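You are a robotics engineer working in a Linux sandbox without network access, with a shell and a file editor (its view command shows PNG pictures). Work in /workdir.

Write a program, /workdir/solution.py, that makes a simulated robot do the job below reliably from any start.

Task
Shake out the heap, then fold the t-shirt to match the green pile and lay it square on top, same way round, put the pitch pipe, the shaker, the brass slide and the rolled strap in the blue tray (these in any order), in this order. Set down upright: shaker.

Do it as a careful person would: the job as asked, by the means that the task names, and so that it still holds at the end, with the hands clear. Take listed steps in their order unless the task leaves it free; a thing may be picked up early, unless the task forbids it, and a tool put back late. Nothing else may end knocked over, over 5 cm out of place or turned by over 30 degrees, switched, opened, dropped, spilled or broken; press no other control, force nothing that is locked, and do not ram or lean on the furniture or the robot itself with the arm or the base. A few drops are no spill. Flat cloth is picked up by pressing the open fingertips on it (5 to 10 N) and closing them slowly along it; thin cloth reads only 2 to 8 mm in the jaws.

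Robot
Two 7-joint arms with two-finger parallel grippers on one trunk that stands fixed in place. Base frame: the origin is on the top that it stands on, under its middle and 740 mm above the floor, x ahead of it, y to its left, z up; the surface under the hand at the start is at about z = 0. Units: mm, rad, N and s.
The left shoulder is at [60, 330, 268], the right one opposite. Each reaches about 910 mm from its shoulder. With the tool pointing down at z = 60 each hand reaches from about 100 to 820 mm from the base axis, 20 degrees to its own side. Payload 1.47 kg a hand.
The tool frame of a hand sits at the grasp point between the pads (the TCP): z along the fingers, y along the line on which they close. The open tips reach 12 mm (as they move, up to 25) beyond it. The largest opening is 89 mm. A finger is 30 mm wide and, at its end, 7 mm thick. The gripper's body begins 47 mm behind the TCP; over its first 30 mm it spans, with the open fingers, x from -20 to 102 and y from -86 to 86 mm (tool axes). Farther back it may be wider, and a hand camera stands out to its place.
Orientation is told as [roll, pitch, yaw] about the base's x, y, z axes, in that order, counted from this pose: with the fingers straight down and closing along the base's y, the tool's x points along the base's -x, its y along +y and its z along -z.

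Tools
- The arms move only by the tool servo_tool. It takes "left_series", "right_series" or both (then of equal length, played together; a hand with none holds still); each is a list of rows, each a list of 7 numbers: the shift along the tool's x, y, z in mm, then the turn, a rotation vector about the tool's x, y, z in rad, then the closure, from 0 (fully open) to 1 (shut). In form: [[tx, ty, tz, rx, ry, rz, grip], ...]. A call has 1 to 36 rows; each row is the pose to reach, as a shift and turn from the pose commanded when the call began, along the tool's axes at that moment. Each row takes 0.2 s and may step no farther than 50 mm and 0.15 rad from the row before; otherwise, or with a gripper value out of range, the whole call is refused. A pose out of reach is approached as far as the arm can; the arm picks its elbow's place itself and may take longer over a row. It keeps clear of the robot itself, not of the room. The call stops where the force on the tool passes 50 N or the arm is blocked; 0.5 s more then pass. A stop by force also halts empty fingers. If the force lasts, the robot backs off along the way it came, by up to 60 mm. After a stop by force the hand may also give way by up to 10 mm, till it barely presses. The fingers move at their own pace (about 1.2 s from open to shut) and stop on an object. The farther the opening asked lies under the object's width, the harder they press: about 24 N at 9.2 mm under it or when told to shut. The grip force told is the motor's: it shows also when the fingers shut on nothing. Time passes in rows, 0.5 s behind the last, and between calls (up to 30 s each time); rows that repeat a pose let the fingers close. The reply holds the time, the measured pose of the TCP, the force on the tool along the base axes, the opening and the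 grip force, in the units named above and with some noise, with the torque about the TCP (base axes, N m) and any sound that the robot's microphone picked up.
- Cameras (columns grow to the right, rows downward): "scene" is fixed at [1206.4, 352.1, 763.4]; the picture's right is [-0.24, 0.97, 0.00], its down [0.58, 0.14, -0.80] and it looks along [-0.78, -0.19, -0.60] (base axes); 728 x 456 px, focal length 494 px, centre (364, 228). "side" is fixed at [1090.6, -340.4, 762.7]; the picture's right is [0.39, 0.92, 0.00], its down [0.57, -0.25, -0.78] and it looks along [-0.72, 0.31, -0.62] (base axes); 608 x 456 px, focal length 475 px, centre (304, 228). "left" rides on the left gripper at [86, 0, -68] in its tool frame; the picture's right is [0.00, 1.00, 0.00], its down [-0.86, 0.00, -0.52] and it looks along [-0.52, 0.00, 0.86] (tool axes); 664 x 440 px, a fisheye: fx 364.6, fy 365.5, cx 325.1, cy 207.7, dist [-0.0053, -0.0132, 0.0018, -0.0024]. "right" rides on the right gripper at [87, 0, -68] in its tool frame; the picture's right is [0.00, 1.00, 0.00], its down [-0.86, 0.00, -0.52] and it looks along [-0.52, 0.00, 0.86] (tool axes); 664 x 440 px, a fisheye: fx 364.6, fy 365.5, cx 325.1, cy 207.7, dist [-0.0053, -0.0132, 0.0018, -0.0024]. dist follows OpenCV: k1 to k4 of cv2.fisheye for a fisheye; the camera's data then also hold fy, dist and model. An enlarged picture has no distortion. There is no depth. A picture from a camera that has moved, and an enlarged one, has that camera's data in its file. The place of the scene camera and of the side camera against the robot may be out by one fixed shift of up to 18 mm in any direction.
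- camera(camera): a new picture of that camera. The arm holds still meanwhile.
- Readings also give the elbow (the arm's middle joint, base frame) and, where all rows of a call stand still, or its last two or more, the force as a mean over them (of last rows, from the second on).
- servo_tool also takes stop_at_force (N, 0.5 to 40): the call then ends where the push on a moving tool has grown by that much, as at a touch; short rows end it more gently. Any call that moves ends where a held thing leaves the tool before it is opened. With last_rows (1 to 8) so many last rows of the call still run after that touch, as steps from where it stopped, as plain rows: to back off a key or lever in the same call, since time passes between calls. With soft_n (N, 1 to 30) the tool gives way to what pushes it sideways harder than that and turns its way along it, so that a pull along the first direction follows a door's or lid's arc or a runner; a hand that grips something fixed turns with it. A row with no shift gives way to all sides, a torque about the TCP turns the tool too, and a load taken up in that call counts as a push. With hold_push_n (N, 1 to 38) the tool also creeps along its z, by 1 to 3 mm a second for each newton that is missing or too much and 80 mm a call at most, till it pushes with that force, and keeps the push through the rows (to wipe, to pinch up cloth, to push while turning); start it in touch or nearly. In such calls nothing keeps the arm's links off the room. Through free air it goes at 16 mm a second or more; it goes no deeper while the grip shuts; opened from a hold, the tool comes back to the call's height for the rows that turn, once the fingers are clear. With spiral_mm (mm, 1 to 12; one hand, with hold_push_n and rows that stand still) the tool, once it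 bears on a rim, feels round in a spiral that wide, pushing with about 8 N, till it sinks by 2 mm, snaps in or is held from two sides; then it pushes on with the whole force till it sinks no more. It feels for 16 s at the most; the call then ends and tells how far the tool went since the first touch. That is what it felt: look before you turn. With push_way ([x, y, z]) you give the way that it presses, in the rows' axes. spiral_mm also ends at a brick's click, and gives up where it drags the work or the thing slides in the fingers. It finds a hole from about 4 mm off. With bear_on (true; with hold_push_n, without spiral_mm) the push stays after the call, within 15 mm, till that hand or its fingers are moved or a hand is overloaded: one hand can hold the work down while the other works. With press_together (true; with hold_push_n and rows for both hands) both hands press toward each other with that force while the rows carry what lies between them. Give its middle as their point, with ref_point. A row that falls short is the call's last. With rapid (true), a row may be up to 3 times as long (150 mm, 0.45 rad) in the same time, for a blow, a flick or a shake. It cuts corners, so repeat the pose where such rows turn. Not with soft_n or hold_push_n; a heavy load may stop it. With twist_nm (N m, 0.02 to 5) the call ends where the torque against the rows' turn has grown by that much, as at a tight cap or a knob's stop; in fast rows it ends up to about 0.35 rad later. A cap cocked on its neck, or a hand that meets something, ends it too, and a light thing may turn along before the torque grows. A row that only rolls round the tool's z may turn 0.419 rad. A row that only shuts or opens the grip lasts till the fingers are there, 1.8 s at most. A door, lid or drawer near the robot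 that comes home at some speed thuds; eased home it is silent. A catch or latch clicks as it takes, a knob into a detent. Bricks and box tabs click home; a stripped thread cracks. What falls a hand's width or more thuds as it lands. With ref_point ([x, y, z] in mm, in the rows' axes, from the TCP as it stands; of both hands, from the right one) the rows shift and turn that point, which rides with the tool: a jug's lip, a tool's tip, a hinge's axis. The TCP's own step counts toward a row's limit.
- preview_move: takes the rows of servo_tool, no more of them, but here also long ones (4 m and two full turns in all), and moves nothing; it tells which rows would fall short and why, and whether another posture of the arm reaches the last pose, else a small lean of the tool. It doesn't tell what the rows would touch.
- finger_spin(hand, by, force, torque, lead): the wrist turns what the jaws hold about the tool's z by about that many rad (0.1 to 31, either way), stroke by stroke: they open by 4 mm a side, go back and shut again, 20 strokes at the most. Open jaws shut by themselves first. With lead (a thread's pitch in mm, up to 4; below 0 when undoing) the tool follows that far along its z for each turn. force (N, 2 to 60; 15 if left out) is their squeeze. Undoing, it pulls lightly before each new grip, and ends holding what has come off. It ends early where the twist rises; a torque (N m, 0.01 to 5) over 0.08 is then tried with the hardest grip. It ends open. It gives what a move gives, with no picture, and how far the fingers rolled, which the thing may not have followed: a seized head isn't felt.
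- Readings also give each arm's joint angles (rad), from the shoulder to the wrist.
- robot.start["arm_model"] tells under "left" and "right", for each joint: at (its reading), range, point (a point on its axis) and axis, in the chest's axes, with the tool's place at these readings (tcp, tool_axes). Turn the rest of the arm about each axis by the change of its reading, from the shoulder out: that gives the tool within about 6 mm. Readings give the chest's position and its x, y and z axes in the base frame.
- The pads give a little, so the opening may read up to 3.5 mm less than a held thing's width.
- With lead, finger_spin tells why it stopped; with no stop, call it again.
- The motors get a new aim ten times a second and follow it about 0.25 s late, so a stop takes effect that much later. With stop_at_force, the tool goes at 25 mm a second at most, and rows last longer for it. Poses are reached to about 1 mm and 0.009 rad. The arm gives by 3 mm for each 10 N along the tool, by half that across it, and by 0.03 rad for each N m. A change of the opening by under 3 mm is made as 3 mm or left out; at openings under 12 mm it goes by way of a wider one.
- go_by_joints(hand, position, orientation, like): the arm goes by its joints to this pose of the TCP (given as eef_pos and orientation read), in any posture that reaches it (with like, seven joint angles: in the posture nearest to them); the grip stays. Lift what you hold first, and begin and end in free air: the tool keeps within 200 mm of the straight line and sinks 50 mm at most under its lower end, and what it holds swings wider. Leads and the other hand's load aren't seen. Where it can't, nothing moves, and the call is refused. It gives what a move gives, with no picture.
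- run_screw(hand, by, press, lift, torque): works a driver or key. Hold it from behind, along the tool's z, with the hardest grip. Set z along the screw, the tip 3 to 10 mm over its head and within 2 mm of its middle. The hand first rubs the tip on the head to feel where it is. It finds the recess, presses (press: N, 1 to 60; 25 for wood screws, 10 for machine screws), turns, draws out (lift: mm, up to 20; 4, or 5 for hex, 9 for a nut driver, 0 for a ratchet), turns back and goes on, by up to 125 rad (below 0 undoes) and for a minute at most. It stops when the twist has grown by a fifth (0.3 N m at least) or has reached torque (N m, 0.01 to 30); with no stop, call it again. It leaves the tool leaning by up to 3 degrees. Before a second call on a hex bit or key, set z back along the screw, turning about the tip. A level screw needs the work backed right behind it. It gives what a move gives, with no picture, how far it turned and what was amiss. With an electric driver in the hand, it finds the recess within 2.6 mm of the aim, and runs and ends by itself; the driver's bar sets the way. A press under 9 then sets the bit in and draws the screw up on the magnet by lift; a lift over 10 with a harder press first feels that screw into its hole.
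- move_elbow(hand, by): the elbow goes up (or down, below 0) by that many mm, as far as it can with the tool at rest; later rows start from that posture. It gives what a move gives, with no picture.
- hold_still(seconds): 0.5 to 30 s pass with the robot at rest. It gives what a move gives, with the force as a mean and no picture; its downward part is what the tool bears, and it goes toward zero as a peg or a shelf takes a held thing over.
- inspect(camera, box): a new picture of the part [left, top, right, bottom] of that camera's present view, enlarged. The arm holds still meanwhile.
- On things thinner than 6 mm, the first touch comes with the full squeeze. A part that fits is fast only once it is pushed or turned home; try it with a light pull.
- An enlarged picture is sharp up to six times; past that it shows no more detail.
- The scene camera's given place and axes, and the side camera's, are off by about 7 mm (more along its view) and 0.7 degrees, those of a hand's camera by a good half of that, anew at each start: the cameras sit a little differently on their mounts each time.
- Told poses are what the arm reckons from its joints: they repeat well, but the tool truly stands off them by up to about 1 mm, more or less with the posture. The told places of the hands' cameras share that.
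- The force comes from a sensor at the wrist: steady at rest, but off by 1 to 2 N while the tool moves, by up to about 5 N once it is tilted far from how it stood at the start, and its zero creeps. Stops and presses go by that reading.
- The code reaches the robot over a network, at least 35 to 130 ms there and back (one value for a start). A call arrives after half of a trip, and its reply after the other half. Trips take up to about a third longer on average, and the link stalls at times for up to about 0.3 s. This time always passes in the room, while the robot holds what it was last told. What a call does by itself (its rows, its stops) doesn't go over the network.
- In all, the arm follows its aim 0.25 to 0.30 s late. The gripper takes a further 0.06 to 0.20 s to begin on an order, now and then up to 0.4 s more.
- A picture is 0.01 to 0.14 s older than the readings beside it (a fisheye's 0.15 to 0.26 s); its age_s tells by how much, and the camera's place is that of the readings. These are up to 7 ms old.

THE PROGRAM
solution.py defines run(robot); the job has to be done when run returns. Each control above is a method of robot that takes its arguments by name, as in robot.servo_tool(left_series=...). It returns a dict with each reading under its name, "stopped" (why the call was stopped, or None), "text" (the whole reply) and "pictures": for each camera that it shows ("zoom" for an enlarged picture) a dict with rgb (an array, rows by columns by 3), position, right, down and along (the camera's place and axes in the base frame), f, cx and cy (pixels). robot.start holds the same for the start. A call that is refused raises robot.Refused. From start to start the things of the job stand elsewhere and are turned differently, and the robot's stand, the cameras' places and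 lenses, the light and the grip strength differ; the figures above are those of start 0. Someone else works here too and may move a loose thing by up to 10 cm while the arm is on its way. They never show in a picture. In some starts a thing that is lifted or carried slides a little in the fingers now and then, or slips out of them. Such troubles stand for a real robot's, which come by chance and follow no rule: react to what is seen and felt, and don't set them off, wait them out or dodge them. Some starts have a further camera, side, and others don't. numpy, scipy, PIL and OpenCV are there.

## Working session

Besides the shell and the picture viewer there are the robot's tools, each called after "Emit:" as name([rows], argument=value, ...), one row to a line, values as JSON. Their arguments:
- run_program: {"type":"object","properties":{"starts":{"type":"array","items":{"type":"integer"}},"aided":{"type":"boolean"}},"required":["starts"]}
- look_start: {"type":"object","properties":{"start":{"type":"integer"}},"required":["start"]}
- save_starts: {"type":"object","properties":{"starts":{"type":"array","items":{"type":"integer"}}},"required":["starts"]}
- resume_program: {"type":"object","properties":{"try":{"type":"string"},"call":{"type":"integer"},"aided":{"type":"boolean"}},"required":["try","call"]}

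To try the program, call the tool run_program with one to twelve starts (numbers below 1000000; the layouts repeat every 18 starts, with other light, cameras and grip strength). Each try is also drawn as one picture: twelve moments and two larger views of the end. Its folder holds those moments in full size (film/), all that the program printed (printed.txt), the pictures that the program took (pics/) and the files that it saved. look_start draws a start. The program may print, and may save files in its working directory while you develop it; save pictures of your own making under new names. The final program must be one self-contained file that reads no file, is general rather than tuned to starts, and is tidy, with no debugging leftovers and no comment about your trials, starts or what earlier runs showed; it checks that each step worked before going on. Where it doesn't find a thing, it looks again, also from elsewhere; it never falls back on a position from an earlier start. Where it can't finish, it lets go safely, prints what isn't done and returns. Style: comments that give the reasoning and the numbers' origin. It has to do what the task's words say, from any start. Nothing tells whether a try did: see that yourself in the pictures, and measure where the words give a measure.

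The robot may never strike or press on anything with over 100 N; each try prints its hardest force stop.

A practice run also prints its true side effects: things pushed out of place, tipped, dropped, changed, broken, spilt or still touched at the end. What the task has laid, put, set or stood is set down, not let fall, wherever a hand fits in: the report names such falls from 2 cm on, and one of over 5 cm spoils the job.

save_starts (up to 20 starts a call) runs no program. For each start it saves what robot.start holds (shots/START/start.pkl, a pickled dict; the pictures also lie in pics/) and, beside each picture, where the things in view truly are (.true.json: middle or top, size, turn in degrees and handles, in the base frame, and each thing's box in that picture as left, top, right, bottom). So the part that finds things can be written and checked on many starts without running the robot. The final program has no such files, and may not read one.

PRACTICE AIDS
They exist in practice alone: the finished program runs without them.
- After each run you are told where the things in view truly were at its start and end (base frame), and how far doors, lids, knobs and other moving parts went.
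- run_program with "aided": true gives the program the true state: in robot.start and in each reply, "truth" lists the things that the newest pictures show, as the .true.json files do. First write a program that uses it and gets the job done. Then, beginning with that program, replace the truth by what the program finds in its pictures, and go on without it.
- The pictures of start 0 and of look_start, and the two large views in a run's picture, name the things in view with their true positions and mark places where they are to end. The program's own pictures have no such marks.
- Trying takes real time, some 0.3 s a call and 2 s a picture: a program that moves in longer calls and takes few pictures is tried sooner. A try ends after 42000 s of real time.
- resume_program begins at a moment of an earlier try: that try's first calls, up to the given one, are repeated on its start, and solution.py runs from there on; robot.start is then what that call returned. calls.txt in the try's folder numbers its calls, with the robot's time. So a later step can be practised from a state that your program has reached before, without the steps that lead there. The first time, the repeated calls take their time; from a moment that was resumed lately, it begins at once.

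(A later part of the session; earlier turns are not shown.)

```bash
cd /workdir; sed -n 420,520p src/b_cloth.py; cat src/c_things.py
```

```text
    arms.travel({})
    choices = []
    for hand in HANDS:
        ranked = sorted((held_path(hand, hold, held + leaving) + (hold,) for hold in HOLDS), key=lambda choice: choice[0])
        choices.append(list(islice((choice for choice in ranked if choice[0] < 100 and reached({hand: choice[1]})), 8)))
    for left, right in sorted(product(*choices), key=lambda pair: pair[0][0] + pair[1][0]):
        paths = {"left": left[1], "right": right[1]}
        if reached(paths):
            break
    else:
        log('NO HOLD', [[(round(c[0], 2), c[2]) for c in cs] for cs in choices])  #D
        raise Trouble("the two hands can't reach along the way")
    log('HOLD', round(left[0], 2), left[2], round(right[0], 2), right[2])  #D
    if VAR.get('dry'): return dry_run(arms, paths)  #D
    pinch(arms, {hand: poses[0] for hand, poses in paths.items()}, inward, push)
    carry(arms, {hand: poses[1:len(held)] for hand, poses in paths.items()})
    arms.robot.camera(camera='scene')  #D
    arms.go({hand: poses[len(held):] for hand, poses in paths.items()})


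def fold_in_half(arms, bench, outline, strip):
    """Takes the collar end over to the hem, which brings the chest up; returns the packet's outline and rectangle."""
    # The shoulders slope; both fingertips have to be on the cloth.
    start = near_edge(strip, outline, 72) + 21
    # The fold's roll takes 8 mm. The collar has to stand out far enough to hide the hem.
    overhang = np.clip(2 * (bench.pile.length + 5) - (strip.length - 8), 20, 35)
    # The collar ends 17 mm farther on than it lay from the fingers.
    end = overhang - start - 17
    log('half', start + strip.length / 2, overhang, end - strip.length / 2)  #D
    path = flap_path(from_box(strip, start, 0), from_box(strip, end, 0), 2.5, 19)
    held = [Station(point, strip.axis, half_gap, 0) for point, half_gap in zip(path, np.linspace(64, 68, len(path)))]
    # Sweeping on before they rise, the fingers turn out the collar, which they had held doubled back.
    leaving = [Station(path[-1] + np.r_[on * strip.axis, up], strip.axis, 68, 38) for on, up in ((0, 0), (35, 10), (35, 60), (-80, 170))]
    carry_with_both(arms, [held[0]._replace(opening=30)] + held[1:], leaving, 5.5, strip.centre)
    if VAR.get('dry'): return  #D
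    outline = outline_near(arms, from_box(strip, strip.length / 4, 0), 15)
    packet = box_along(outline, strip.axis)
    log('PACKET', packet, time.strftime('%H:%M:%S'))  #D
    check_size("packet", packet, bench.pile.length, bench.pile.width)
    return outline, between_sides(packet, outline, 15 - packet.length / 2, packet.length / 2 - 45)


def raised(spot, way, length, level):
    """Points by which cloth that lies from `spot` along `way` is peeled up, till `length` of it hangs."""
    return [np.r_[spot + way * length * on, level + length * up] for on, up in ((0, 0), (0.2, 0.42), (0.55, 0.78), (1, 1))]


def lay_on_pile(arms, bench, outline, packet):
    """Lets the folded shirt hang from both hands by its fold, and lays it on the pile without dragging.

    Held by the fold, no layer can slip out, and its own weight draws it smooth.
    """
    pile = bench.pile
    # The open jaws span 40 mm, all of which they gather. Let go, the fold ends 30 mm from their middle.
    hanging = max(packet.length, pile.length) - 36
    up = raised(from_box(packet, near_edge(packet, outline, 62) + 21, 0), packet.axis, hanging, 4)
    down = raised(from_box(pile, 30 - pile.length / 2, 0), pile.axis, hanging, bench.top + 10)[::-1]
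    over_table, over_pile = (np.r_[point[:2], down[0][2] + 30] for point in (up[-1], down[0]))
    held = [Station(up[0], packet.axis, 62, 40)] + [Station(point, packet.axis, 65, 0) for point in up[1:] + [over_table]]
    # A wait over the pile lets the swing die down.
    held += [Station(point, pile.axis, 65, 0) for point in [over_pile] * 3 + down]
    leaving = [Station(point, pile.axis, 65, 50) for point in (down[-1], down[-1] + [0, 0, 30], down[-2] + [0, 0, 10], down[-3])]
    log('transfer', packet, hanging, up[0], down[-1])  #D
    carry_with_both(arms, held, leaving + [Station(over_table, packet.axis, 120, 50)], 7, packet.centre)


def check_on_pile(arms, bench):
    """The task allows 25 mm between the edges of the shirt and those of the pile."""
    outline = outline_near(arms, bench.pile.centre, bench.top + 15)
    log('LAID', box_of(outline, bench.pile.axis), to_box(bench.pile, outline).min(0), to_box(bench.pile, outline).max(0), bench.pile, time.strftime('%H:%M:%S'))  #D
    arms.robot.inspect(camera=hand_at(bench.pile.centre), box=[180, 40, 470, 300])  #D
    beyond = outside_box(bench.pile, outline).max()
    if beyond > 25:
        raise Trouble(f"it stands out from the pile by {beyond:.0f} mm")


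def fold_shirt(arms, bench, heap):
    outline, body = spread_shirt(arms, bench, heap)
    log('BODY', body, time.strftime('%H:%M:%S'))  #D
    outline, strip = fold_sides(arms, bench, outline, body)
    outline, packet = fold_in_half(arms, bench, outline, strip)
    bench = bench._replace(pile=box_of(outline_near(arms, bench.pile.centre, bench.top - 3), bench.pile.axis))
    lay_on_pile(arms, bench, outline, packet)
    check_on_pile(arms, bench)


# ---------------------------------------------------------------- the small things

# All four are upright cylinders. Sizes are as measured; `face` is the width of the coloured top
# where only the top bears the colour. `slot` is the place in the tray, along and across it: two
# rows, each with a wide and a narrow thing, set so that the fingers fit beside them.
Kind = namedtuple("Kind", "name colour diameter height face slot")
PIPE = Kind("pitch pipe", "red", 52, 17, 46, (36, 24))
SLIDE = Kind("brass slide", "yellow", 25, 50, None, (36, -42))
STRAP = Kind("rolled strap", "purple", 46, 40, 46, (-36, 29))
SHAKER = Kind("shaker", "yellow", 36, 52, None, (-36, -37))
KINDS = (PIPE, SLIDE, STRAP, SHAKER)
TRAY_RIM, TRAY_FLOOR = 36.0, 4.0
BASE_PLATE = 66.0  # radius of an arm's foot
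# `lying` is the way of a fallen thing's axis, and None for one that stands; `floor` is the level it rests on.
Thing = namedtuple("Thing", "kind xy lying floor")
AROUND = np.array([way_of(a) for a in np.linspace(0, 2 * np.pi, 24, endpoint=False)])


def colour_masks(plan):
    """Colours are judged against the wood's, which takes out the light and the colour cast."""
    r, g, b = np.moveaxis(np.log(plan.rgb + 6), -1, 0)
    wood = plan.seen & (r - b > 0.35) & (r - g > 0.1) & (g > np.log(40))
    if not wood.any():
        raise Trouble("the table is not in the picture")
    reddish, bluish = r - g - np.median((r - g)[wood]), b - g - np.median((b - g)[wood])
    masks = {"red": (reddish > 0.3) & (bluish > -0.15),
             # In strong light, yellow turns pale: then it is less red than the wood, rather than less blue.
             "yellow": (bluish + np.minimum(reddish, 0) < -0.25) & (r > g - 0.03),
             "band": reddish > 0.3,
             "dark": g < np.median(g[wood]) - 0.3,
             "purple": (bluish > 0.55) & (reddish > -0.27),
             "blue": (bluish > 0.5) & (reddish < -0.4)}
    return {colour: mask & plan.seen for colour, mask in masks.items()}


def rims(kind, xy, lying, floor):
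    """Points on the edges that bound a thing's colour."""
    radius = kind.diameter / 2
    if lying is not None:
        ring = np.c_[AROUND[:, :1] * perp(lying), AROUND[:, 1] + 1] * radius
        return np.vstack([ring + np.r_[xy + end * kind.height / 2 * lying, floor] for end in (1, -1)])
    top = np.c_[xy + AROUND * (kind.face or kind.diameter) / 2, np.full(len(AROUND), floor + kind.height)]
    # In the tray, glossy sides mirror its blue.
    return top if kind.face or floor else np.vstack([top, top - [0, 0, kind.height]])


def fit_thing(plan, outline, kind, lying, floor):
    """Shifts a model till it reaches as far as the outline in all directions; gives the misfit too."""
    extent, xy = (outline @ AROUND.T).max(0), outline.mean(0)
    for _ in range(5):
        gap = extent - (plan.on_level(rims(kind, xy, lying, floor)) @ AROUND.T).max(0)
        xy = xy + 1.8 * gap @ AROUND / len(AROUND)
    # Blur and the colour threshold widen or narrow an outline evenly, so that counts for half.
    # In doubt, the slide stands.
    return np.hypot(gap.std(), gap.mean() / 2) + 0.7 * (kind is SLIDE and lying is not None), Thing(kind, xy, lying, floor)


def models(colour, masks, patch):
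    """The kinds and attitudes that a patch of that colour may show."""
    if colour != "yellow":
        return [(kind, None) for kind in KINDS if kind.colour == colour]
    # The yellow things are tall and may have fallen over. The shaker then shows over 170 mm2 of its red bands.
    if masks["band"][patch].sum() > 120:
        return [(SHAKER, lying) for lying in (None, *AROUND[:12])]
    # A slide that stands shows its dark bore.
    standing = (SHAKER, SLIDE) if masks["dark"][patch].sum() > 40 else (SHAKER,)
    return [(kind, None) for kind in standing] + [(SLIDE, lying) for lying in AROUND[:12]]


def find_things(pic, tray=None):
    """The tray, as the rectangle of its rim, and the things by kind, as far as the picture shows them."""
    y = pic["position"][1]
    plan = Plan(pic, TRAY_RIM, (40, 720, y - 380, y + 380), mm=1.0)
    masks = colour_masks(plan)
    for rim in map(hull, plan.outlines(masks["blue"], 12000)):
        if box_fill(rim) > 0.93 and plan.shows_whole(rim):
            tray = box_of(rim)
            break
    fits = []
    for colour in ("red", "yellow", "purple"):
        # Closing bridges the pipe's letters, the shaker's bands and streaks of glare.
        mask = cv2.morphologyEx(np.uint8(masks[colour]), cv2.MORPH_CLOSE, np.ones((9, 9), np.uint8))
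        for outline in plan.outlines(mask, 200)[:8]:
            floor = TRAY_FLOOR * (tray is not None and outside_box(tray, outline.mean(0)) < 0)
            fits.append(min((fit_thing(plan, outline, *model, floor) for model in models(colour, masks, plan.fill(hull(outline)))),
                            key=lambda fit: fit[0]))
    things = {thing.kind: thing for misfit, thing in sorted(fits, key=lambda fit: -fit[0]) if misfit < 2.9}
    log('   see', *[(t.kind.name[:5], float(round(m, 1)), t.xy.round().tolist(), t.lying) for m, t in fits if m < 4])  #D
    sketch('things', plan, [plan.on_level(rims(*t)) for t in things.values()] + ([box_corners(tray)] if tray else []))  #D
    return tray, things


def survey_things(arms, hand, about):
    """Looks from one place after another till the tray and all four things have been seen."""
    tray, things = None, {}
    # Shiny tops glare when seen from straight above, so the later views are from well aside.
    for shift, height in (((0, 0), 450), ((-60, 170), 450), ((-60, -190), 450), ((-90, 0), 400), ((40, 0), 620)):
        tray, seen = find_things(arms.look(about + shift, height, hand), tray)
        log('   err', *[(k.name[:5], t.xy - arms.truth[k.name]['centre'][:2], arms.truth[k.name]['tilt']) for k, t in seen.items() if k.name in arms.truth])  #D
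        things = {**seen, **things}
        if tray and len(things) == len(KINDS):
            break
    if tray is None:
        raise Trouble("the tray was not found")
    return tray, things


def footprint(thing):
    """Radius and height of the room that a thing takes."""
    kind = thing.kind
    if thing.lying is None:
        return kind.diameter / 2, kind.height
    return np.hypot(kind.diameter, kind.height) / 2, kind.diameter


def clearance(pose, things, tray):
    """The least room between the hand, on its way down to the pose, and what stands about."""
    opening = (1 - pose[6]) * FULL_OPENING
    # Fingers are 7 mm thick at the tip and widen toward their links; the camera's bracket reaches
    # 102 mm to the side, 47 mm behind the TCP.
    points = [(x, side * (opening / 2 + out * thick), tip_depth(opening) - back)
              for back, thick in ((0, 7), (15, 10), (30, 13), (45, 22), (60, 36))
              for x in (-FINGER_HALF_WIDTH, 0, FINGER_HALF_WIDTH) for side in (1, -1) for out in (0, 1)]
    points += [(x, y, -47) for x in (50, 75, 102) for y in (-20, 0, 20)]
    points = pose[:3] + np.array(points) @ tool_axes(pose).T
    xy, z = points[:, :2], points[:, 2]
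    rooms = [np.maximum(np.abs(outside_box(tray, xy) + 2) - 2, z - TRAY_RIM)]
    rooms += [distance(xy, foot) - BASE_PLATE for foot in SHOULDER.values()]
    for thing in things:
        radius, height = footprint(thing)
        rooms.append(np.maximum(distance(xy, thing.xy) - radius, z - height - TRAY_FLOOR))
    return np.min(rooms)


def grasp_pose(hand, thing, camera_way, tilt):
    """Open fingers round a thing. They tilt in their own plane only, so they still meet it flat."""
    kind = thing.kind
    # Tips 28 mm under the top hold a standing thing above its middle and stay clear of the tray's rim.
    lowest = max(kind.height - 28, 4) if thing.lying is None else 4
    pose = make_pose(hand, [*thing.xy, 0], camera_way, kind.diameter + 17, tilt * camera_way)
    pad = np.r_[thing.xy, thing.floor + lowest + FINGER_HALF_WIDTH * np.sin(abs(tilt)) + 10]
    pose[:3] = pad - (tip_depth(kind.diameter) - 10) * tool_axes(pose)[:, 2]
    return pose


def others(things, thing):
    return [t for t in things.values() if t is not thing]


def plan_grasp(arms, hand, wanted, things, tray):
    """One of the wanted things and the grasp with the most room that the arm can reach."""
    options = []
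    for thing in wanted:
        for camera_way in AROUND if thing.lying is None else (thing.lying, -thing.lying):
            for tilt in (0, -0.2, -0.35, 0.3, 0.55):
                pose = grasp_pose(hand, thing, camera_way, tilt)
                # Over 10 mm of room is enough; then an upright hand and a short way to the tray count.
                worth = (min(clearance(pose, others(things, thing), tray), 10) - 8 * abs(tilt) + camera_way @ tray.axis
                         - distance(thing.xy, tray.centre) / 40)
                options.append((worth, thing, camera_way, tilt, pose))
    for worth, thing, camera_way, tilt, pose in sorted(options, key=lambda option: -option[0])[:80]:
        if arms.can_reach({hand: [moved(pose, up=100), pose]}):
            log('grasp', thing.kind.name, round(worth, 1), camera_way, tilt, round(clearance(pose, others(things, thing), tray), 1))  #D
            return thing, camera_way, pose
    raise Trouble("no way was found to take the " + wanted[0].kind.name)


def still_there(pic, thing):
    """Whether the thing's colour shows over most of where it should."""
    x, y = thing.xy
    plan = Plan(pic, TRAY_RIM, (x - 150, x + 150, y - 150, y + 150), mm=1.0)
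    share = colour_masks(plan)[thing.kind.colour][plan.fill(hull(plan.on_level(rims(*thing))))].mean()
    log('   there', thing.kind.name, round(share, 2))  #D
    return share > 0.4


def pick_up(arms, hand, thing, grasp):
    """Takes the thing after a last look from just above it."""
    kind = thing.kind
    arms.hurry({hand: [moved(grasp, up=100)] * 2})
    if not still_there(arms.picture(hand), thing):
        raise Trouble("the " + kind.name + " has moved")
    arms.go({hand: moved(grasp, up=thing.floor + footprint(thing)[1] - grasp[2] + 35)})
    if arms.feel({hand: grasp}, step=5, force=6):
        raise Trouble("the fingers met something beside the " + kind.name)
    arms.grip([hand], 0)
    if abs(arms.opening(hand) - kind.diameter) > 7:
        raise Trouble("the " + kind.name + " was missed")


def turned_to(hand, thing, grasp, xy, floor, camera_way):
    """The pose that has the held thing at that place. A turn about the vertical alone keeps it upright."""
    turn = yaw_for(hand, xy, camera_way) - grasp[5]
    return np.r_[xy + turned(grasp[:2] - thing.xy, turn), grasp[2] + floor - thing.floor, turned(grasp[3:5], turn), grasp[5] + turn, 1]


def set_down(arms, hand, thing, down, floor, rest):
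    """Carries the held thing low, so that it has not far to fall, and sets it down by touch."""
    kind = thing.kind
    route = np.linspace(thing.xy, down[:2], 30)
    over = max([TRAY_RIM] + [footprint(t)[1] + t.floor for t in rest
                             if distance(route, t.xy).min() < footprint(t)[0] + footprint(thing)[0] + 14]) + 8
    arms.go({hand: [moved(arms.aim[hand], up=over - thing.floor)] * 2 + [moved(down, up=over - floor)] * 2}, step=35)
    if arms.opening(hand) < kind.diameter - 7:
        raise Trouble("the " + kind.name + " slipped out")
    touched = arms.feel({hand: moved(down, up=-6)}, step=3, force=3)
    log('   set', kind.name, touched, arms.aim[hand][2] - down[2])  #D
    arms.grip([hand], kind.diameter + 10)
    arms.go({hand: moved(arms.aim[hand], up=70)})


def free_slot(thing, rest, tray):
    """The thing's own place in the tray or, if another has landed there, the place with the most room."""
    def room(xy):
        return min([distance(xy, t.xy) - footprint(t)[0] for t in rest], default=np.inf)

    slot = from_box(tray, *thing.kind.slot)
    if room(slot) > thing.kind.diameter / 2 + 6:
        return slot
    grid = [from_box(tray, u, v) for u, v in product(range(-48, 49, 4), repeat=2)]
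    return max(grid, key=lambda xy: min(room(xy), -outside_box(tray, xy) - 4))


def put_in_tray(arms, hand, wanted, things, tray):
    thing, _, grasp = plan_grasp(arms, hand, wanted, things, tray)
    pick_up(arms, hand, thing, grasp)
    rest = others(things, thing)
    down = turned_to(hand, thing, grasp, free_slot(thing, rest, tray), TRAY_FLOOR, tray.axis)
    set_down(arms, hand, thing, down, TRAY_FLOOR, rest)


def stand_up(arms, hand, thing, foot, spot, things, tray):
    """Stands a fallen thing on a free spot; `foot` is a place toward which its lower end points.

    The hand takes it tilted as far as the camera's bracket allows, and swings through a right angle.
    Where there is no room for that grasp, it only lays the thing on the spot. Returns the new `foot`.
    """
    kind, rest = thing.kind, others(things, thing)
    upward = thing.lying * np.copysign(1, thing.lying @ (thing.xy - foot))
    outward = unit(spot - SHOULDER[hand])
    tilt = -0.55
    grasp = grasp_pose(hand, thing, upward, tilt)
    way = unit(outward + AHEAD)
    beside, above = (grasp[:2] - thing.xy) @ upward, grasp[2] - thing.floor - kind.diameter / 2
    down = make_pose(hand, [*(spot - above * way), kind.height / 2 + beside], way, 0, (tilt + np.pi / 2) * way)
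    if clearance(grasp, rest, tray) > 4 and arms.can_reach({hand: [moved(grasp, up=100), grasp, moved(down, up=45), down]}):
        log('STAND UP', upward, spot, round(clearance(grasp, rest, tray), 1))  #D
        pick_up(arms, hand, thing, grasp)
        set_down(arms, hand, thing, down, 0, rest)
        return spot
    _, camera_way, grasp = plan_grasp(arms, hand, [thing], things, tray)
    log('LAY OUT', upward, spot)  #D
    pick_up(arms, hand, thing, grasp)
    set_down(arms, hand, thing, turned_to(hand, thing, grasp, spot, 0, np.sign(camera_way @ upward) * perp(outward)), 0, rest)
    return spot - kind.height * perp(outward)


def in_tray(tray, thing):
    upright = thing.lying is None or thing.kind is not SHAKER
    return upright and outside_box(tray, thing.xy) < -thing.kind.diameter / 2 + 3


def fill_tray(arms, bench, about):
    """Puts the things in the tray one by one, with a new look each time; returns the kinds left out."""
    hand = hand_at(about)
    # The lane is empty by now. A hand that lies nearly level needs its work 560 mm or more from the shoulder.
    ahead = SHOULDER[hand][0] + np.sqrt(max(560 ** 2 - (SHOULDER[hand][1] - bench.lane) ** 2, 0))
    spot = np.array([min(max(ahead, 450), bench.far - 60), bench.lane])
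    foot = about
    for tries_left in range(4 * len(KINDS), -1, -1):
        tray, things = survey_things(arms, hand, about + [50, 0])
        left_out = [kind for kind in KINDS if kind not in things or not in_tray(tray, things[kind])]
        wanted = [things[kind] for kind in left_out if kind in things]
        if not wanted or not tries_left:
            return left_out
        places = [tray.centre] + [thing.xy for thing in things.values()]
        shaker = things.get(SHAKER)
        try:
            if shaker and shaker.lying is not None:
                places.append(spot)
                foot = stand_up(arms, hand, shaker, foot, spot, things, tray)
            else:
                # Should the shaker topple, its top will point away from where it stood.
                foot = shaker.xy if shaker else foot
                put_in_tray(arms, hand, wanted, things, tray)
        except Trouble as trouble:
            print("Trying again:", trouble)
            log("TROUBLE", trouble)  #D
            arms.grip([hand], 70)
        about = (np.min(places, 0) + np.max(places, 0)) / 2
```

```bash
cd /workdir; cat src/d_run.py src/t_var.py src/t_things.py; cat dev/fake2.py; cat dev/stages.py
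```

```text
# ---------------------------------------------------------------- the job

def feel_height(arms, xy):
    """The height of what lies there, by a light touch."""
    hand = hand_at(xy)
    arms.travel({hand: [make_pose(hand, [*xy, 130], AHEAD)] * 2})
    if not arms.feel({hand: moved(arms.aim[hand], up=-100)}, step=5, force=1.5):
        raise Trouble("the pile was not felt")
    return arms.aim[hand][2] - tip_depth(0)


def survey(arms):
    """Finds the pile, the heap and the small things; returns the bench and the places of the other two."""
    greens, tray, things = [], None, {}
    for y in (-380, 380, 0, -600, 600):
        pic = arms.look(np.array([400, y]), 635)
        plan = Plan(pic, 30)
        if len(greens) < 2:
            # The pile is the squarer one, and shows its print.
            greens = sorted(plan.outlines(plan.green, SMALLEST_SHIRT)[:2], key=lambda o: -box_fill(o) - print_area(plan, o) / area(o))
        found, seen = find_things(pic)
        if found:
            tray, things = found, {**seen, **things}
        if len(greens) > 1 and len(things) > 2:
            break
    else:
        raise Trouble("the pile, the heap and the tray were not all found")
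    pile, heap = greens
    places = np.array([thing.xy for thing in things.values()])
    about = (tray.centre + places.mean(0)) / 2
    arms.calibrate({hand_at(pile.mean(0)): pile.mean(0), other(hand_at(pile.mean(0))): about})
    top = feel_height(arms, box_of(pile).centre)
    # The outline is that of the top shirt's rounded edge, 3 mm lower.
    pile = pile_box(outline_near(arms, box_of(pile).centre, top - 3))
    # The lane lies midway between the pile's board, 20 mm wider than the pile, and the small things,
    # but no farther from the board than the 245 mm that a sleeve reaches.
    side = np.sign(about[1] - pile.centre[1])
    board = (side * box_corners(pile)[:, 1]).max() + 20
    lane = side * min((board + (side * places[:, 1]).min() - 25) / 2, board + 245)
    far = see_shirt(arms, Bench(pile, top, lane, None), heap.mean(0) + [25, 0], 420)[0][:, 0].max()
    log('BENCH', pile, top, lane, far)  #D
    return Bench(pile, top, lane, far), heap.mean(0) + [25, 0], about


def let_go(arms, bench):
    """Lowers whatever cloth is held to the table, and opens the hands."""
    held = [hand for hand in HANDS if arms.aim[hand][6] > 0.95]
    down = side_by_side(450, bench.lane, 140, 60)
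    if held and max(arms.aim[hand][2] for hand in held) > 120:
        arms.play(arms.paths({hand: down[hand] for hand in HANDS}))
    release(arms, {hand: (0, 0) for hand in HANDS})


def run(robot):
    undone = ["the shirt is not folded onto the pile", "the small things are not in the tray"]
    try:
        arms = Arms(robot)
        bench, heap, about = survey(arms)
        try:
            fold_shirt(arms, bench, heap)
            del undone[0]
        except (Trouble, robot.Refused) as trouble:
            undone[0] += f" ({trouble})"
            log('FAILED', trouble)  #D
            let_go(arms, bench)
        left_out = fill_tray(arms, bench, about)
        log('LEFT OUT', left_out)  #D
        undone[-1:] = [f"the {kind.name} was not seen in its place in the tray" for kind in left_out]
        arms.travel({})
    except (Trouble, robot.Refused) as trouble:
        print("Stopped:", trouble)
        log('STOPPED', trouble)  #D
    print("Not done: " + "; ".join(undone) if undone else "Done.")


_V = {0: (1, 150, 25, 0, 12), 1: (1, 150, 40, 0, 12), 2: (1, 135, 25, 0, 12), 3: (1, 165, 35, 0, 0), 6: (1, 150, 25, 8, 12), 7: (1, 150, 40, 8, 0),
      9: (1, 135, 35, 8, 12), 11: (1, 165, 25, 8, 12), 12: (1, 150, 30, 4, 20), 16: (1, 150, 35, 4, 6),
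      4: (0, 125, 0, 0, 0), 5: (0, 125, 0, 0, 0)}.get(START % 18, (1, 150, 30, 4, 12))
VAR = dict(hem_first=_V[0], sleeve=_V[1], back=_V[2], extra=_V[3], short=_V[4], hem_in=6 if _V[0] else 12)
def run(robot):
    arms = Arms(robot)
    arms.travel({h: [view_pose(h, np.array([400, SIDE[h] * 380]), 635)] * 2 for h in HANDS})
    tray, things = find_things(arms.picture('left'))
    plan = Plan(arms.picture('right'), 30)
    pile = max(plan.outlines(plan.green, 12000)[:2], key=box_fill)
    about = (tray.centre + np.mean([t.xy for t in things.values()], 0)) / 2
    arms.calibrate({'left': about, 'right': box_of(pile).centre})
    for hgt in (600, 400):
        plan = Plan(arms.look(box_of(pile).centre + [20, 0], hgt, 'right'), 47, mm=1.0)
        box = box_of(min(plan.outlines(plan.green, 12000), key=lambda c: distance(c.mean(0), pile.mean(0))))
        log('pile', box, round(np.degrees(heading(box.axis)), 1), arms.truth.get('folded green t-shirt'))
    left = fill_tray(arms, 'left', about + [50, 0])
    log('LEFT OUT', left)
    print('left out', left)
"""Stand-in robot without physics. Paints a flat scene for each picture; the shirt's outline is scripted. Catches coding errors, endless loops and over-long rows."""
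import sys, pickle, json, glob, os, time, numpy as np, cv2
sys.path.insert(0,'/workdir/dev')
from util import load
from scipy.spatial.transform import Rotation as Rot
D=np.diag([-1.,1,-1])
class Refused(Exception): pass
class Fake:
    Refused=Refused
    def __init__(s,n):
        s.start=pickle.load(open(f'/workdir/shots/{n%18}/start.pkl','rb')); s.st=dict(s.start); s.st['text']=''; s.st['stopped']=None; s.width=3; s.calls=0; s.low=1e9
    def servo_tool(s,**k):
        s.st=dict(s.st); lim=3 if k.get('rapid') else 1; s.calls+=1; assert s.calls<900
        s.st['stopped']='touch' if k.get('stop_at_force') in (1.5,2.5,3) else None
        for h in ('left','right'):
            rows=k.get(h+'_series')
            if not rows: continue
            assert len(rows)<=36 and np.isfinite(rows).all()
            prev=np.zeros(7)
            for r in rows:
                r=np.array(r); assert np.linalg.norm(r[:3]-prev[:3])<=50*lim,(r,prev)
                assert (Rot.from_rotvec(r[3:6])*Rot.from_rotvec(prev[3:6]).inv()).magnitude()<=0.15*lim,(r,prev); prev=r
            if k.get('stop_at_force')==1.5: r[:3]*=.57
            if k.get('stop_at_force')==2.5: r[:3]*=.3
            R=Rot.from_euler('xyz',s.st[h+'_orientation']).as_matrix()@D
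            s.st[h+'_eef_pos']=[float(v) for v in np.round(s.st[h+'_eef_pos']+R@r[:3],1)]
            s.st[h+'_orientation']=list(Rot.from_matrix(R@Rot.from_rotvec(r[3:6]).as_matrix()@D).as_euler('xyz'))
            s.st[h+'_width']=round(max(s.width,89*(1-r[6])),1); n=len(rows)
            s.st[h+'_force']=[0,0,5. if s.st[h+'_eef_pos'][2]<40 else 0.]
        s.st['t']+=0.2*n+0.6
        return s.st
    def camera(s,camera): return {'pictures':{camera:s.pic}}
    def inspect(s,camera,box): return {'pictures':{'zoom':None}}
    def hold_still(s,seconds): return s.st
    def go_by_joints(s,hand,position,orientation,like):
        s.st=dict(s.st); s.st[hand+'_eef_pos']=list(position); s.st[hand+'_orientation']=list(orientation); return s.st
    def preview_move(s,**k):
        if max(map(len,k.values()))>36: print('preview too long'); raise Refused()
        return {'text':'every row is in reach'}
def outline(G,run,n,k):
    fs=[f for f in sorted(glob.glob(f'/workdir/runs/{run}_start{n}/pics/*.png')) if ('left' in f or 'right' in f) and '000_' not in f]
    plan=G['Plan'](load(fs[k]),4); return plan,plan.outlines(plan.green,12000)[0]
def main(n):
    os.makedirs(f'/tmp/fake/x_start{n}',exist_ok=True); os.chdir(f'/tmp/fake/x_start{n}')
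    for f in glob.glob('*'): os.remove(f)
    G={}; exec(compile(open('/workdir/solution.py').read(),'solution.py','exec'),G); G['sketch']=lambda *a:None
    T={}
    for f in glob.glob(f'/workdir/shots/{n}/pics/*.true.json'):
        for t in json.load(open(f))['things']: T[t['name']]=t
    r=Fake(n); r.pic=load('/workdir/runs/010_start2/pics/002_left.png')
    P={0:(318,-247,19),1:(289,-328,-8),2:(291,-470,2),3:(363,-249,3),4:(335,-202,-21),5:(351,-368,-15),6:(315,-309,13),7:(275,-93,-6),9:(315,-446,-20),10:(330,-397,4),11:(347,-467,-6),12:(331,-386,24),13:(355,-366,-21),15:(305,-212,-2),16:(243,-573,-21)}.get(n,(300,-330,0))
    p=T.get('folded green t-shirt') or dict(centre=P,yaw=P[2]-90); pile=G['Box'](np.array(p['centre'][:2]),G['way_of'](np.radians(p['yaw']+90)),216,179)
    heap=np.array(T['green t-shirt']['centre'][:2]); names=[k.name for k in G['KINDS']]
    things={k:G['Thing'](k,np.array(T[k.name]['centre'][:2]),G['way_of'](n) if k is G['SHAKER'] and n%2 else None,0) for k in G['KINDS']}
    tray=G['Box'](np.array(T['lesson box']['top'][:2]),G['AHEAD'],156,146)
    board=G['box_corners'](pile)[:,1].max()+20; lane=min((board+min(t.xy[1] for t in things.values())-25)/2,board+245); far=heap[0]+100
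    def survey(arms):
        for xy in (pile.centre,heap,tray.centre): arms.look(xy+[20,0],450)
        G['feel_height'](arms,pile.centre)
        return G['Bench'](pile,48,lane,far),heap,(tray.centre+things[G['SHAKER']].xy)/2
    script=[(2,3,heap)]+([(10,4,heap+[0,30]),(10,5,None)] if n in (10,11,12) else [])+[(2,4,None),(2,5,None),(2,6,None),(2,7,None),(2,8,None)]
    def see_shirt(arms,bench,about=None,height=635):
        arms.look(np.array((bench.far-255,bench.lane) if about is None else about),height)
        m,k,at=script.pop(0) if len(script)>1 else script[0]
        plan,o=outline(G,'010',m,k); see_shirt.plan=plan
        return (o-o.mean(0)+at if at is not None else o+[min(far-35,670)+16-650,lane+(117 if m==2 else 41)]),0
    def outline_near(arms,xy,level):
        arms.look(xy+[20,0],450); return G['resample'](G['box_corners'](pile if level>30 else G['Box'](np.array(xy),G['AHEAD'],218,186)))
    def survey_things(arms,hand,about,*a):
        arms.look(about,450,hand); return tray,dict(things)
    old=G['pick_up']
    def pick_up(arms,hand,thing,*a):
        r.width=thing.kind.diameter; return old(arms,hand,thing,*a)
    old2=G['set_down']
    def set_down(arms,hand,thing,down,floor,rest):
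        old2(arms,hand,thing,down,floor,rest); stood=np.hypot(*down[3:5])>.9
        things[thing.kind]=thing._replace(xy=down[:2],floor=floor,lying=None if thing.lying is None or stood else G['way_of'](down[5]))
    G.update(survey=survey,see_shirt=see_shirt,outline_near=outline_near,survey_things=survey_things,still_there=lambda *a:True,pick_up=pick_up,set_down=set_down)
    t=time.time(); G['run'](r); print(n,'ok calls',r.calls,'sim',round(r.st['t']),'cpu',round(time.time()-t,1))
for n in map(int,sys.argv[1:]): main(n)
"""usage: stages.py run out starts... : per start a row: spread, folds, packet, laid (cropped at the same scale). env ONLY=regex of sketch names"""
import os,sys,re,glob,cv2,numpy as np
run,out=sys.argv[1],sys.argv[2]
rows=[]
for s in sys.argv[3:]:
    r=run
    if ':' in s: r,s=s.split(':')
    d=f'runs/{r}_start{s}'
    log=open(d+'/log.txt').read().split('\n')
    sk=[]
    for l in log:
        m=re.match(r'SKETCH (\d+) (\w+) \[\s*([-\d.]+)\s+([-\d.]+)\s*\] \((\d+), (\d+)\)',l)
        if m: sk.append((int(m[1]),m[2],float(m[3]),float(m[4]),int(m[5]),int(m[6])))
    sk=[k for k in sk if k[1] not in('things','tips')]
    last=max([i for i,k in enumerate(sk) if k[1]=='spread'],default=0)
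    sk=[k for k in sk[last:] if re.search(os.environ.get('ONLY','.'),k[1])]
    ims=[]
    for n,name,x0,y0,h,w in sk:
        im=cv2.imread(f'{d}/k{n:02d}_{name}.jpg')
        f=im.astype(int); g=np.uint8((f[...,1]>f[...,2]*1.1+5)&(f[...,1]>f[...,0]*1.15))
        g=cv2.morphologyEx(g,cv2.MORPH_OPEN,np.ones((7,7)))
        yel=(f[...,0]<130)&(f[...,1]>170)&(f[...,2]>130)&(f[...,1]>f[...,2]-8)&(f[...,1]<f[...,2]+45)
        cs=[c for c in cv2.findContours(g,cv2.RETR_EXTERNAL,cv2.CHAIN_APPROX_NONE)[0] if cv2.contourArea(c)>8000]
        if not cs: continue
        def score(c):
            m=cv2.drawContours(np.zeros_like(g),[c],-1,1,9)>0
            return (yel&m).sum()
        x,y,cw,ch=cv2.boundingRect(max(cs,key=score)); cy,cx=y+ch//2,x+cw//2
        H=240; W=250 if name in('spread',) else 185 if name=='fold' else 150
        im=cv2.copyMakeBorder(im,H,H,W,W,0)[cy:cy+2*H,cx:cx+2*W]
        im=np.clip(im*(150/max(60,np.median(im[H-40:H+40,W-40:W+40,1]))),0,255).astype(np.uint8)
        cv2.putText(im,f'{s} {n} {name}',(3,16),0,0.6,(255,255,255),2)
        ims.append(im)
    if ims: rows.append(np.hstack(ims))
per=int(os.environ.get('PER',1))
W=max(r.shape[1] for r in rows)
rows=[cv2.copyMakeBorder(r,0,0,0,W-r.shape[1],0) for r in rows]
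while len(rows)%per: rows.append(rows[0]*0)
im=np.vstack([np.hstack(rows[i:i+per]) for i in range(0,len(rows),per)])
k=min(1,2000/im.shape[1]); cv2.imwrite(out,cv2.resize(im,None,fx=k,fy=k,interpolation=cv2.INTER_AREA))
```

```bash
cd /workdir; for s in 148 149; do echo == $s; grep -E "BENCH|BODY|STRIP|PACKET|LAID|HOLD|FAILED|TROUBLE|UNTANGLE|sleeve |hem corner|half |transfer" runs/016_start$s/log.txt | cut -c1-330; done; echo; for s in 147 151; do echo == $s; grep -n -B9 -A3 "FAILED" runs/016_start$s/log.txt | cut -c1-330; done; echo == 145; grep -n -B12 -A3 "FAILED" runs/016_start145/log.txt | cut -c1-400
```

```text
== 148
BENCH Box(centre=array([ 334.57, -199.8 ]), axis=array([ 0.95, -0.33]), length=214.90218311306882, width=177.73657852981472) 48.8 165.19156066479854 730.0
BODY Box(centre=array([471.02, 162.  ]), axis=array([1.  , 0.02]), length=437.15621618821075, width=323.5214552017761) 22:03:17
sleeve 1 [123.74 216.85] 216.845208500375
sleeve -1 [ 120.84 -213.77] 213.77306152953804
hem corner 1 -43.35331225472311 141.00518505974694
hem corner -1 -40.56729877513203 -136.10063823285523
STRIP Box(centre=array([492.55, 161.71]), axis=array([0.99, 0.14]), length=436.58833202600414, width=173.53537995890105) [21.51 -0.82] [[88, -85], [89, -88], [88, -90], [87, -90], [86, -85], [84, -80], [79, -70]]
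half 37.0862157618418 20.0 -34.0862157618418
HOLD 0.04 (-1, 0.15, 0) 0.25 (-1, 0.3, 0)
PACKET Box(centre=array([611.93, 183.93]), axis=array([0.99, 0.14]), length=227.22412469214635, width=200.35961981647574) 22:39:25
transfer Box(centre=array([611.64, 185.93]), axis=array([0.97, 0.24]), length=227.22412469214635, width=183.17809114738296) 191.22412469214635 [528.29 165.2    4.  ] [ 261.36 -173.93   58.8 ]
HOLD 0.04 (-1, 0.15, 0) 0.16 (-1, 0.15, 0)
LAID Box(centre=array([ 340.32, -199.13]), axis=array([ 0.95, -0.31]), length=214.56613415724388, width=200.19777723628158) [-102.86  -96.15] [113.36 103.69] Box(centre=array([ 334.67, -199.79]), axis=array([ 0.94, -0.33]), length=215.47830050421277, width=178.58219300724582) 22:49:28
== 149
BENCH Box(centre=array([ 348.64, -366.2 ]), axis=array([ 0.97, -0.23]), length=208.10136853264578, width=171.80050608357652) 48.2 6.530734734260761 732.0
BODY Box(centre=array([472.56,   8.  ]), axis=array([ 1.  , -0.02]), length=431.43725573052046, width=318.49166264324253) 21:59:29
sleeve 1 [124.68 178.91] 178.90631306131732
sleeve -1 [ 123.54 -187.23] 187.2294647045639
hem corner 1 -37.62030834549867 152.0402332027709
hem corner -1 -32.207687894717765 -149.2123180249592
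STRIP Box(centre=array([477.64,   9.62]), axis=array([ 1.  , -0.01]), length=437.82268419094504, width=171.63202878954306) [5.03 1.74] [[84, -82], [85, -85], [84, -84], [87, -88], [87, -89], [88, -88], [87, -81]]
half 37.38485316985236 20.0 -34.38485316985236
HOLD 0.04 (-1, 0.15, 0) 0.04 (-1, 0.15, 0)
PACKET Box(centre=array([604.25,  17.24]), axis=array([ 1.  , -0.01]), length=228.8344577572775, width=189.6997090314644) 22:37:27
transfer Box(centre=array([604.21,  14.42]), axis=array([1.  , 0.05]), length=228.8344577572775, width=176.9861777485536) 192.8344577572775 [515.02   9.61   4.  ] [ 278.8  -349.04   58.2 ]
HOLD 0.04 (-1, 0.15, 0) 0.04 (-1, 0.15, 0)
LAID Box(centre=array([ 356.35, -363.13]), axis=array([ 0.98, -0.22]), length=206.28820517605106, width=181.56657829652954) [-98.25 -85.3 ] [108.7   96.28] Box(centre=array([ 350.79, -366.28]), axis=array([ 0.97, -0.23]), length=208.053467164646, width=171.9880596221209) 22:47:56
TROUBLE a move was stopped: stopped in row 9 (left hand): the held thing left the tool; the commanded pose is now the measured one
TROUBLE a move was stopped: stopped in row 9 (left hand): the held thing left the tool; the commanded pose is now the measured one

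== 147
37-  t=33.8 dt=1.4 wall=25 n=4  l:[574.5, -156.7, 31.5] e=3 F[-0.3, -0.3, 0.6] w=26.0 r:[673.6, -347.8, 27.3] e=2 F[0.2, 0.0, 2.0] w=26.0
38-  t=34.7 dt=0.9 wall=28 n=1  l:[574.8, -156.7, 30.8] e=4 F[-0.2, -0.5, 0.4] w=26.0
39-  t=35.5 dt=0.8 wall=39 n=1  l:[574.9, -156.7, 29.8] e=4 F[-0.5, -0.3, 0.6] w=26.0
40-  t=36.4 dt=0.9 wall=40 n=1  l:[574.9, -156.8, 29.4] e=5 F[-1.2, 0.1, 2.1] w=26.0
41-  t=42.0 dt=5.6 wall=374 n=1  l:[574.3, -156.6, 29.1] e=4 F[-1.2, -0.5, 2.1] w=3.2 r:[673.7, -347.7, 27.0] e=2 F[0.2, 0.8, 2.2] w=2.4
42-  t=46.2 dt=4.2 wall=158 n=16  l:[520.1, 317.8, 431.7] e=2 F[-0.4, -0.7, -0.4] w=2.7 r:[518.9, -83.6, 430.2] e=1 F[0.1, 0.4, -0.4] w=2.4
43-  t=49.4 dt=3.2 wall=103 n=15 {'stop_at_force': 2.5} l:[520.1, 371.0, 431.4] e=20 F[-0.3, 0.1, -0.1] w=1.5 r:[518.7, -136.1, 430.1] e=23 F[0.0, -0.1, -0.1] w=2.4 stopped in row 13 (left hand): the force on the tool changed by as much as was asked; the commanded pose now lies on the row's line, as far along as the tool got
44-  t=51.9 dt=2.5 wall=125 n=5 {'rapid': True} l:[520.1, 366.5, 429.9] e=1 F[-0.1, -0.2, 0.0] w=0.0 r:[519.9, -133.6, 429.4] e=1 F[0.1, 0.0, -0.2] w=2.4
45-  t=56.4 dt=4.5 wall=308 n=15  l:[339.8, 300.7, 48.2] e=1 F[-0.4, 0.0, 0.2] w=0.0 r:[339.6, -68.4, 48.2] e=1 F[0.4, 0.0, 0.1] w=2.4
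46:FAILED the cloth slipped out of the fingers
47-  t=58.7 dt=2.3 wall=107 n=4  l:[339.6, 301.1, 118.2] e=1 F[0.0, -0.4, -0.2] w=38.1 r:[339.9, -68.3, 118.5] e=1 F[0.1, 0.2, 0.0] w=38.4
48-  t=61.8 dt=3.1 wall=13 n=8 {'rapid': True} l:[359.9, 476.8, 355.6] e=1 F[-0.1, -0.2, 0.0] w=88.7 r:[328.1, -579.6, 380.1] e=2 F[0.0, 0.3, 0.2] w=88.4
49-  TRUTH [[504.0, -218.0, 2.0], [535.0, -46.0, 23.0], [333.0, -77.0, 5.0], [480.0, -73.0, 5.0]] [567.0, -117.0, 50.0] 63.0 0.26
== 151
35-SKETCH 4 tips [  60. -850.] (740, 1700) 21:20:33
36-  t=29.1 dt=2.5 wall=7 n=8 {'rapid': True} l:[501.3, 28.5, 128.8] e=0 F[-0.4, 0.2, 0.4] w=25.6 r:[603.9, -159.6, 126.7] e=2 F[0.2, -0.4, -0.1] w=26.0
37-  t=30.6 dt=1.5 wall=23 n=4  l:[502.3, 28.6, 29.0] e=1 F[-0.2, 0.2, 1.0] w=25.6 r:[604.8, -159.2, 27.8] e=3 F[-0.6, 0.0, 3.8] w=26.0
38-  t=31.4 dt=0.8 wall=30 n=1  l:[502.2, 28.7, 28.8] e=1 F[-0.6, 0.6, 2.6] w=25.6
39-  t=37.0 dt=5.6 wall=327 n=1  l:[502.5, 28.7, 28.5] e=1 F[-0.7, 0.8, 4.6] w=3.6 r:[604.4, -159.3, 27.5] e=3 F[0.4, 0.5, 2.2] w=2.0
40-  t=40.4 dt=3.4 wall=169 n=14  l:[519.5, 370.2, 429.8] e=1 F[-0.1, -0.2, -0.7] w=3.2 r:[518.9, -30.7, 430.0] e=1 F[0.4, 0.3, -0.2] w=2.0
41-  t=43.4 dt=3.0 wall=91 n=15 {'stop_at_force': 2.5} l:[520.0, 420.4, 429.8] e=25 F[0.0, -0.1, -0.1] w=0.0 r:[518.5, -79.4, 430.9] e=26 F[0.0, -0.6, -1.0] w=2.0 stopped in row 12 (left hand): the force on the tool changed by as much as was asked; the commanded pose now lies on the row's line, as far along as the tool got
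42-  t=45.1 dt=1.7 wall=53 n=5 {'rapid': True} l:[519.7, 415.3, 430.2] e=1 F[-0.1, -0.1, 0.3] w=0.0 r:[519.3, -75.8, 430.9] e=1 F[0.4, -0.2, -0.7] w=2.0
43-  t=49.1 dt=4.0 wall=202 n=15  l:[312.9, 450.7, 47.6] e=0 F[-0.2, 0.0, 0.0] w=0.0 r:[311.1, 81.3, 49.3] e=2 F[-0.1, -0.3, -0.3] w=2.0
44:FAILED the cloth slipped out of the fingers
45-  t=51.1 dt=2.0 wall=81 n=4  l:[313.1, 450.5, 118.0] e=0 F[0.2, -0.1, 0.3] w=38.0 r:[311.4, 81.4, 119.2] e=2 F[0.2, -0.4, -0.6] w=38.0
46-  t=53.7 dt=2.6 wall=16 n=9 {'rapid': True} l:[289.4, 635.7, 356.0] e=0 F[0.1, 0.0, -0.1] w=88.8 r:[330.4, -580.0, 379.1] e=1 F[0.2, -0.4, -0.1] w=88.8
47-  TRUTH [[549.0, -136.0, 2.0], [481.0, 16.0, 1.0], [318.0, 67.0, 11.0], [489.0, -31.0, 6.0]] [541.0, 3.0, 51.0] 59.0 0.29
== 145
69-hem corner -1 -4.988811485508023 -158.22675578871812
70-  t=98.6 dt=2.3 wall=14 n=8 {'rapid': True} l:[330.8, 579.6, 379.8] e=1 F[0.3, 0.2, 0.0] w=89.0 r:[638.6, -103.0, 124.8] e=2 F[0.2, -0.4, -0.8] w=25.9
71-  t=100.0 dt=1.4 wall=22 n=4  r:[639.9, -103.1, 27.4] e=3 F[-0.1, -0.5, 4.3] w=25.9
72-  t=101.4 dt=1.4 wall=53 n=1  r:[639.3, -102.7, 27.2] e=3 F[0.3, 0.2, 3.6] w=2.9
73-  t=103.1 dt=1.7 wall=68 n=5  r:[629.8, 2.1, 34.9] e=2 F[0.1, -0.3, 0.4] w=2.9
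74-  t=105.3 dt=2.2 wall=68 n=4  r:[628.4, 24.2, 105.8] e=1 F[0.1, -0.2, -0.4] w=37.8
75-  t=107.9 dt=2.6 wall=10 n=9 {'rapid': True} l:[367.7, 40.1, 541.1] e=1 F[-0.3, 0.0, 0.0] w=89.0 r:[331.4, -579.3, 380.1] e=2 F[0.2, 0.1, -0.2] w=89.0
76-  TRUTH [[658.0, 85.0, 12.0], [654.0, 13.0, 18.0], [357.0, -124.0, 1.0], [360.0, 200.0, 8.0]] [245.0, 41.0, 3.0] 28.0 0.76
77-SKETCH 7 fold [  60. -850.] (740, 1700) 22:10:12
78-sleeve 1 [149.02 180.94] 189.2637448771546
79-  t=110.4 dt=2.5 wall=9 n=6 {'rapid': True} l:[375.6, 220.9, 163.5] e=38 F[0.1, 0.2, 0.0] w=25.6 r:[331.6, -579.1, 379.9] e=2 F[0.1, -0.2, -0.1] w=89.0 left hand out of reach, approached as far as the arm can: row 6 (row 6: the arm would meet the robot's body; short by 38.0 mm and 0.0 rad)
80-  t=111.2 dt=0.8 wall=3 n=5  l:[375.6, 220.9, 163.4] e=138 F[0.1, 0.1, 0.0] w=25.6 left hand out of reach, approached as far as the arm can: row 1 (row 1: the arm would meet the robot's body; short by 36.0 mm and 0.0 rad)
81:FAILED a move fell short
82-  t=114.2 dt=3.0 wall=10 n=4  l:[375.1, 220.4, 232.9] e=1 F[0.1, 0.4, -0.1] w=37.8 r:[331.7, -579.5, 450.0] e=2 F[0.2, 0.1, -0.1] w=38.4
83-  t=115.9 dt=1.7 wall=6 n=5 {'rapid': True} l:[307.1, 396.3, 355.3] e=1 F[-0.3, 0.0, 0.1] w=88.3 r:[331.7, -579.8, 380.0] e=2 F[0.2, 0.0, -0.1] w=89.0
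84-  TRUTH [[658.0, 85.0, 12.0], [654.0, 13.0, 18.0], [357.0, -124.0, 1.0], [360.0, 200.0, 8.0]] [245.0, 41.0, 3.0] 28.0 0.76
```

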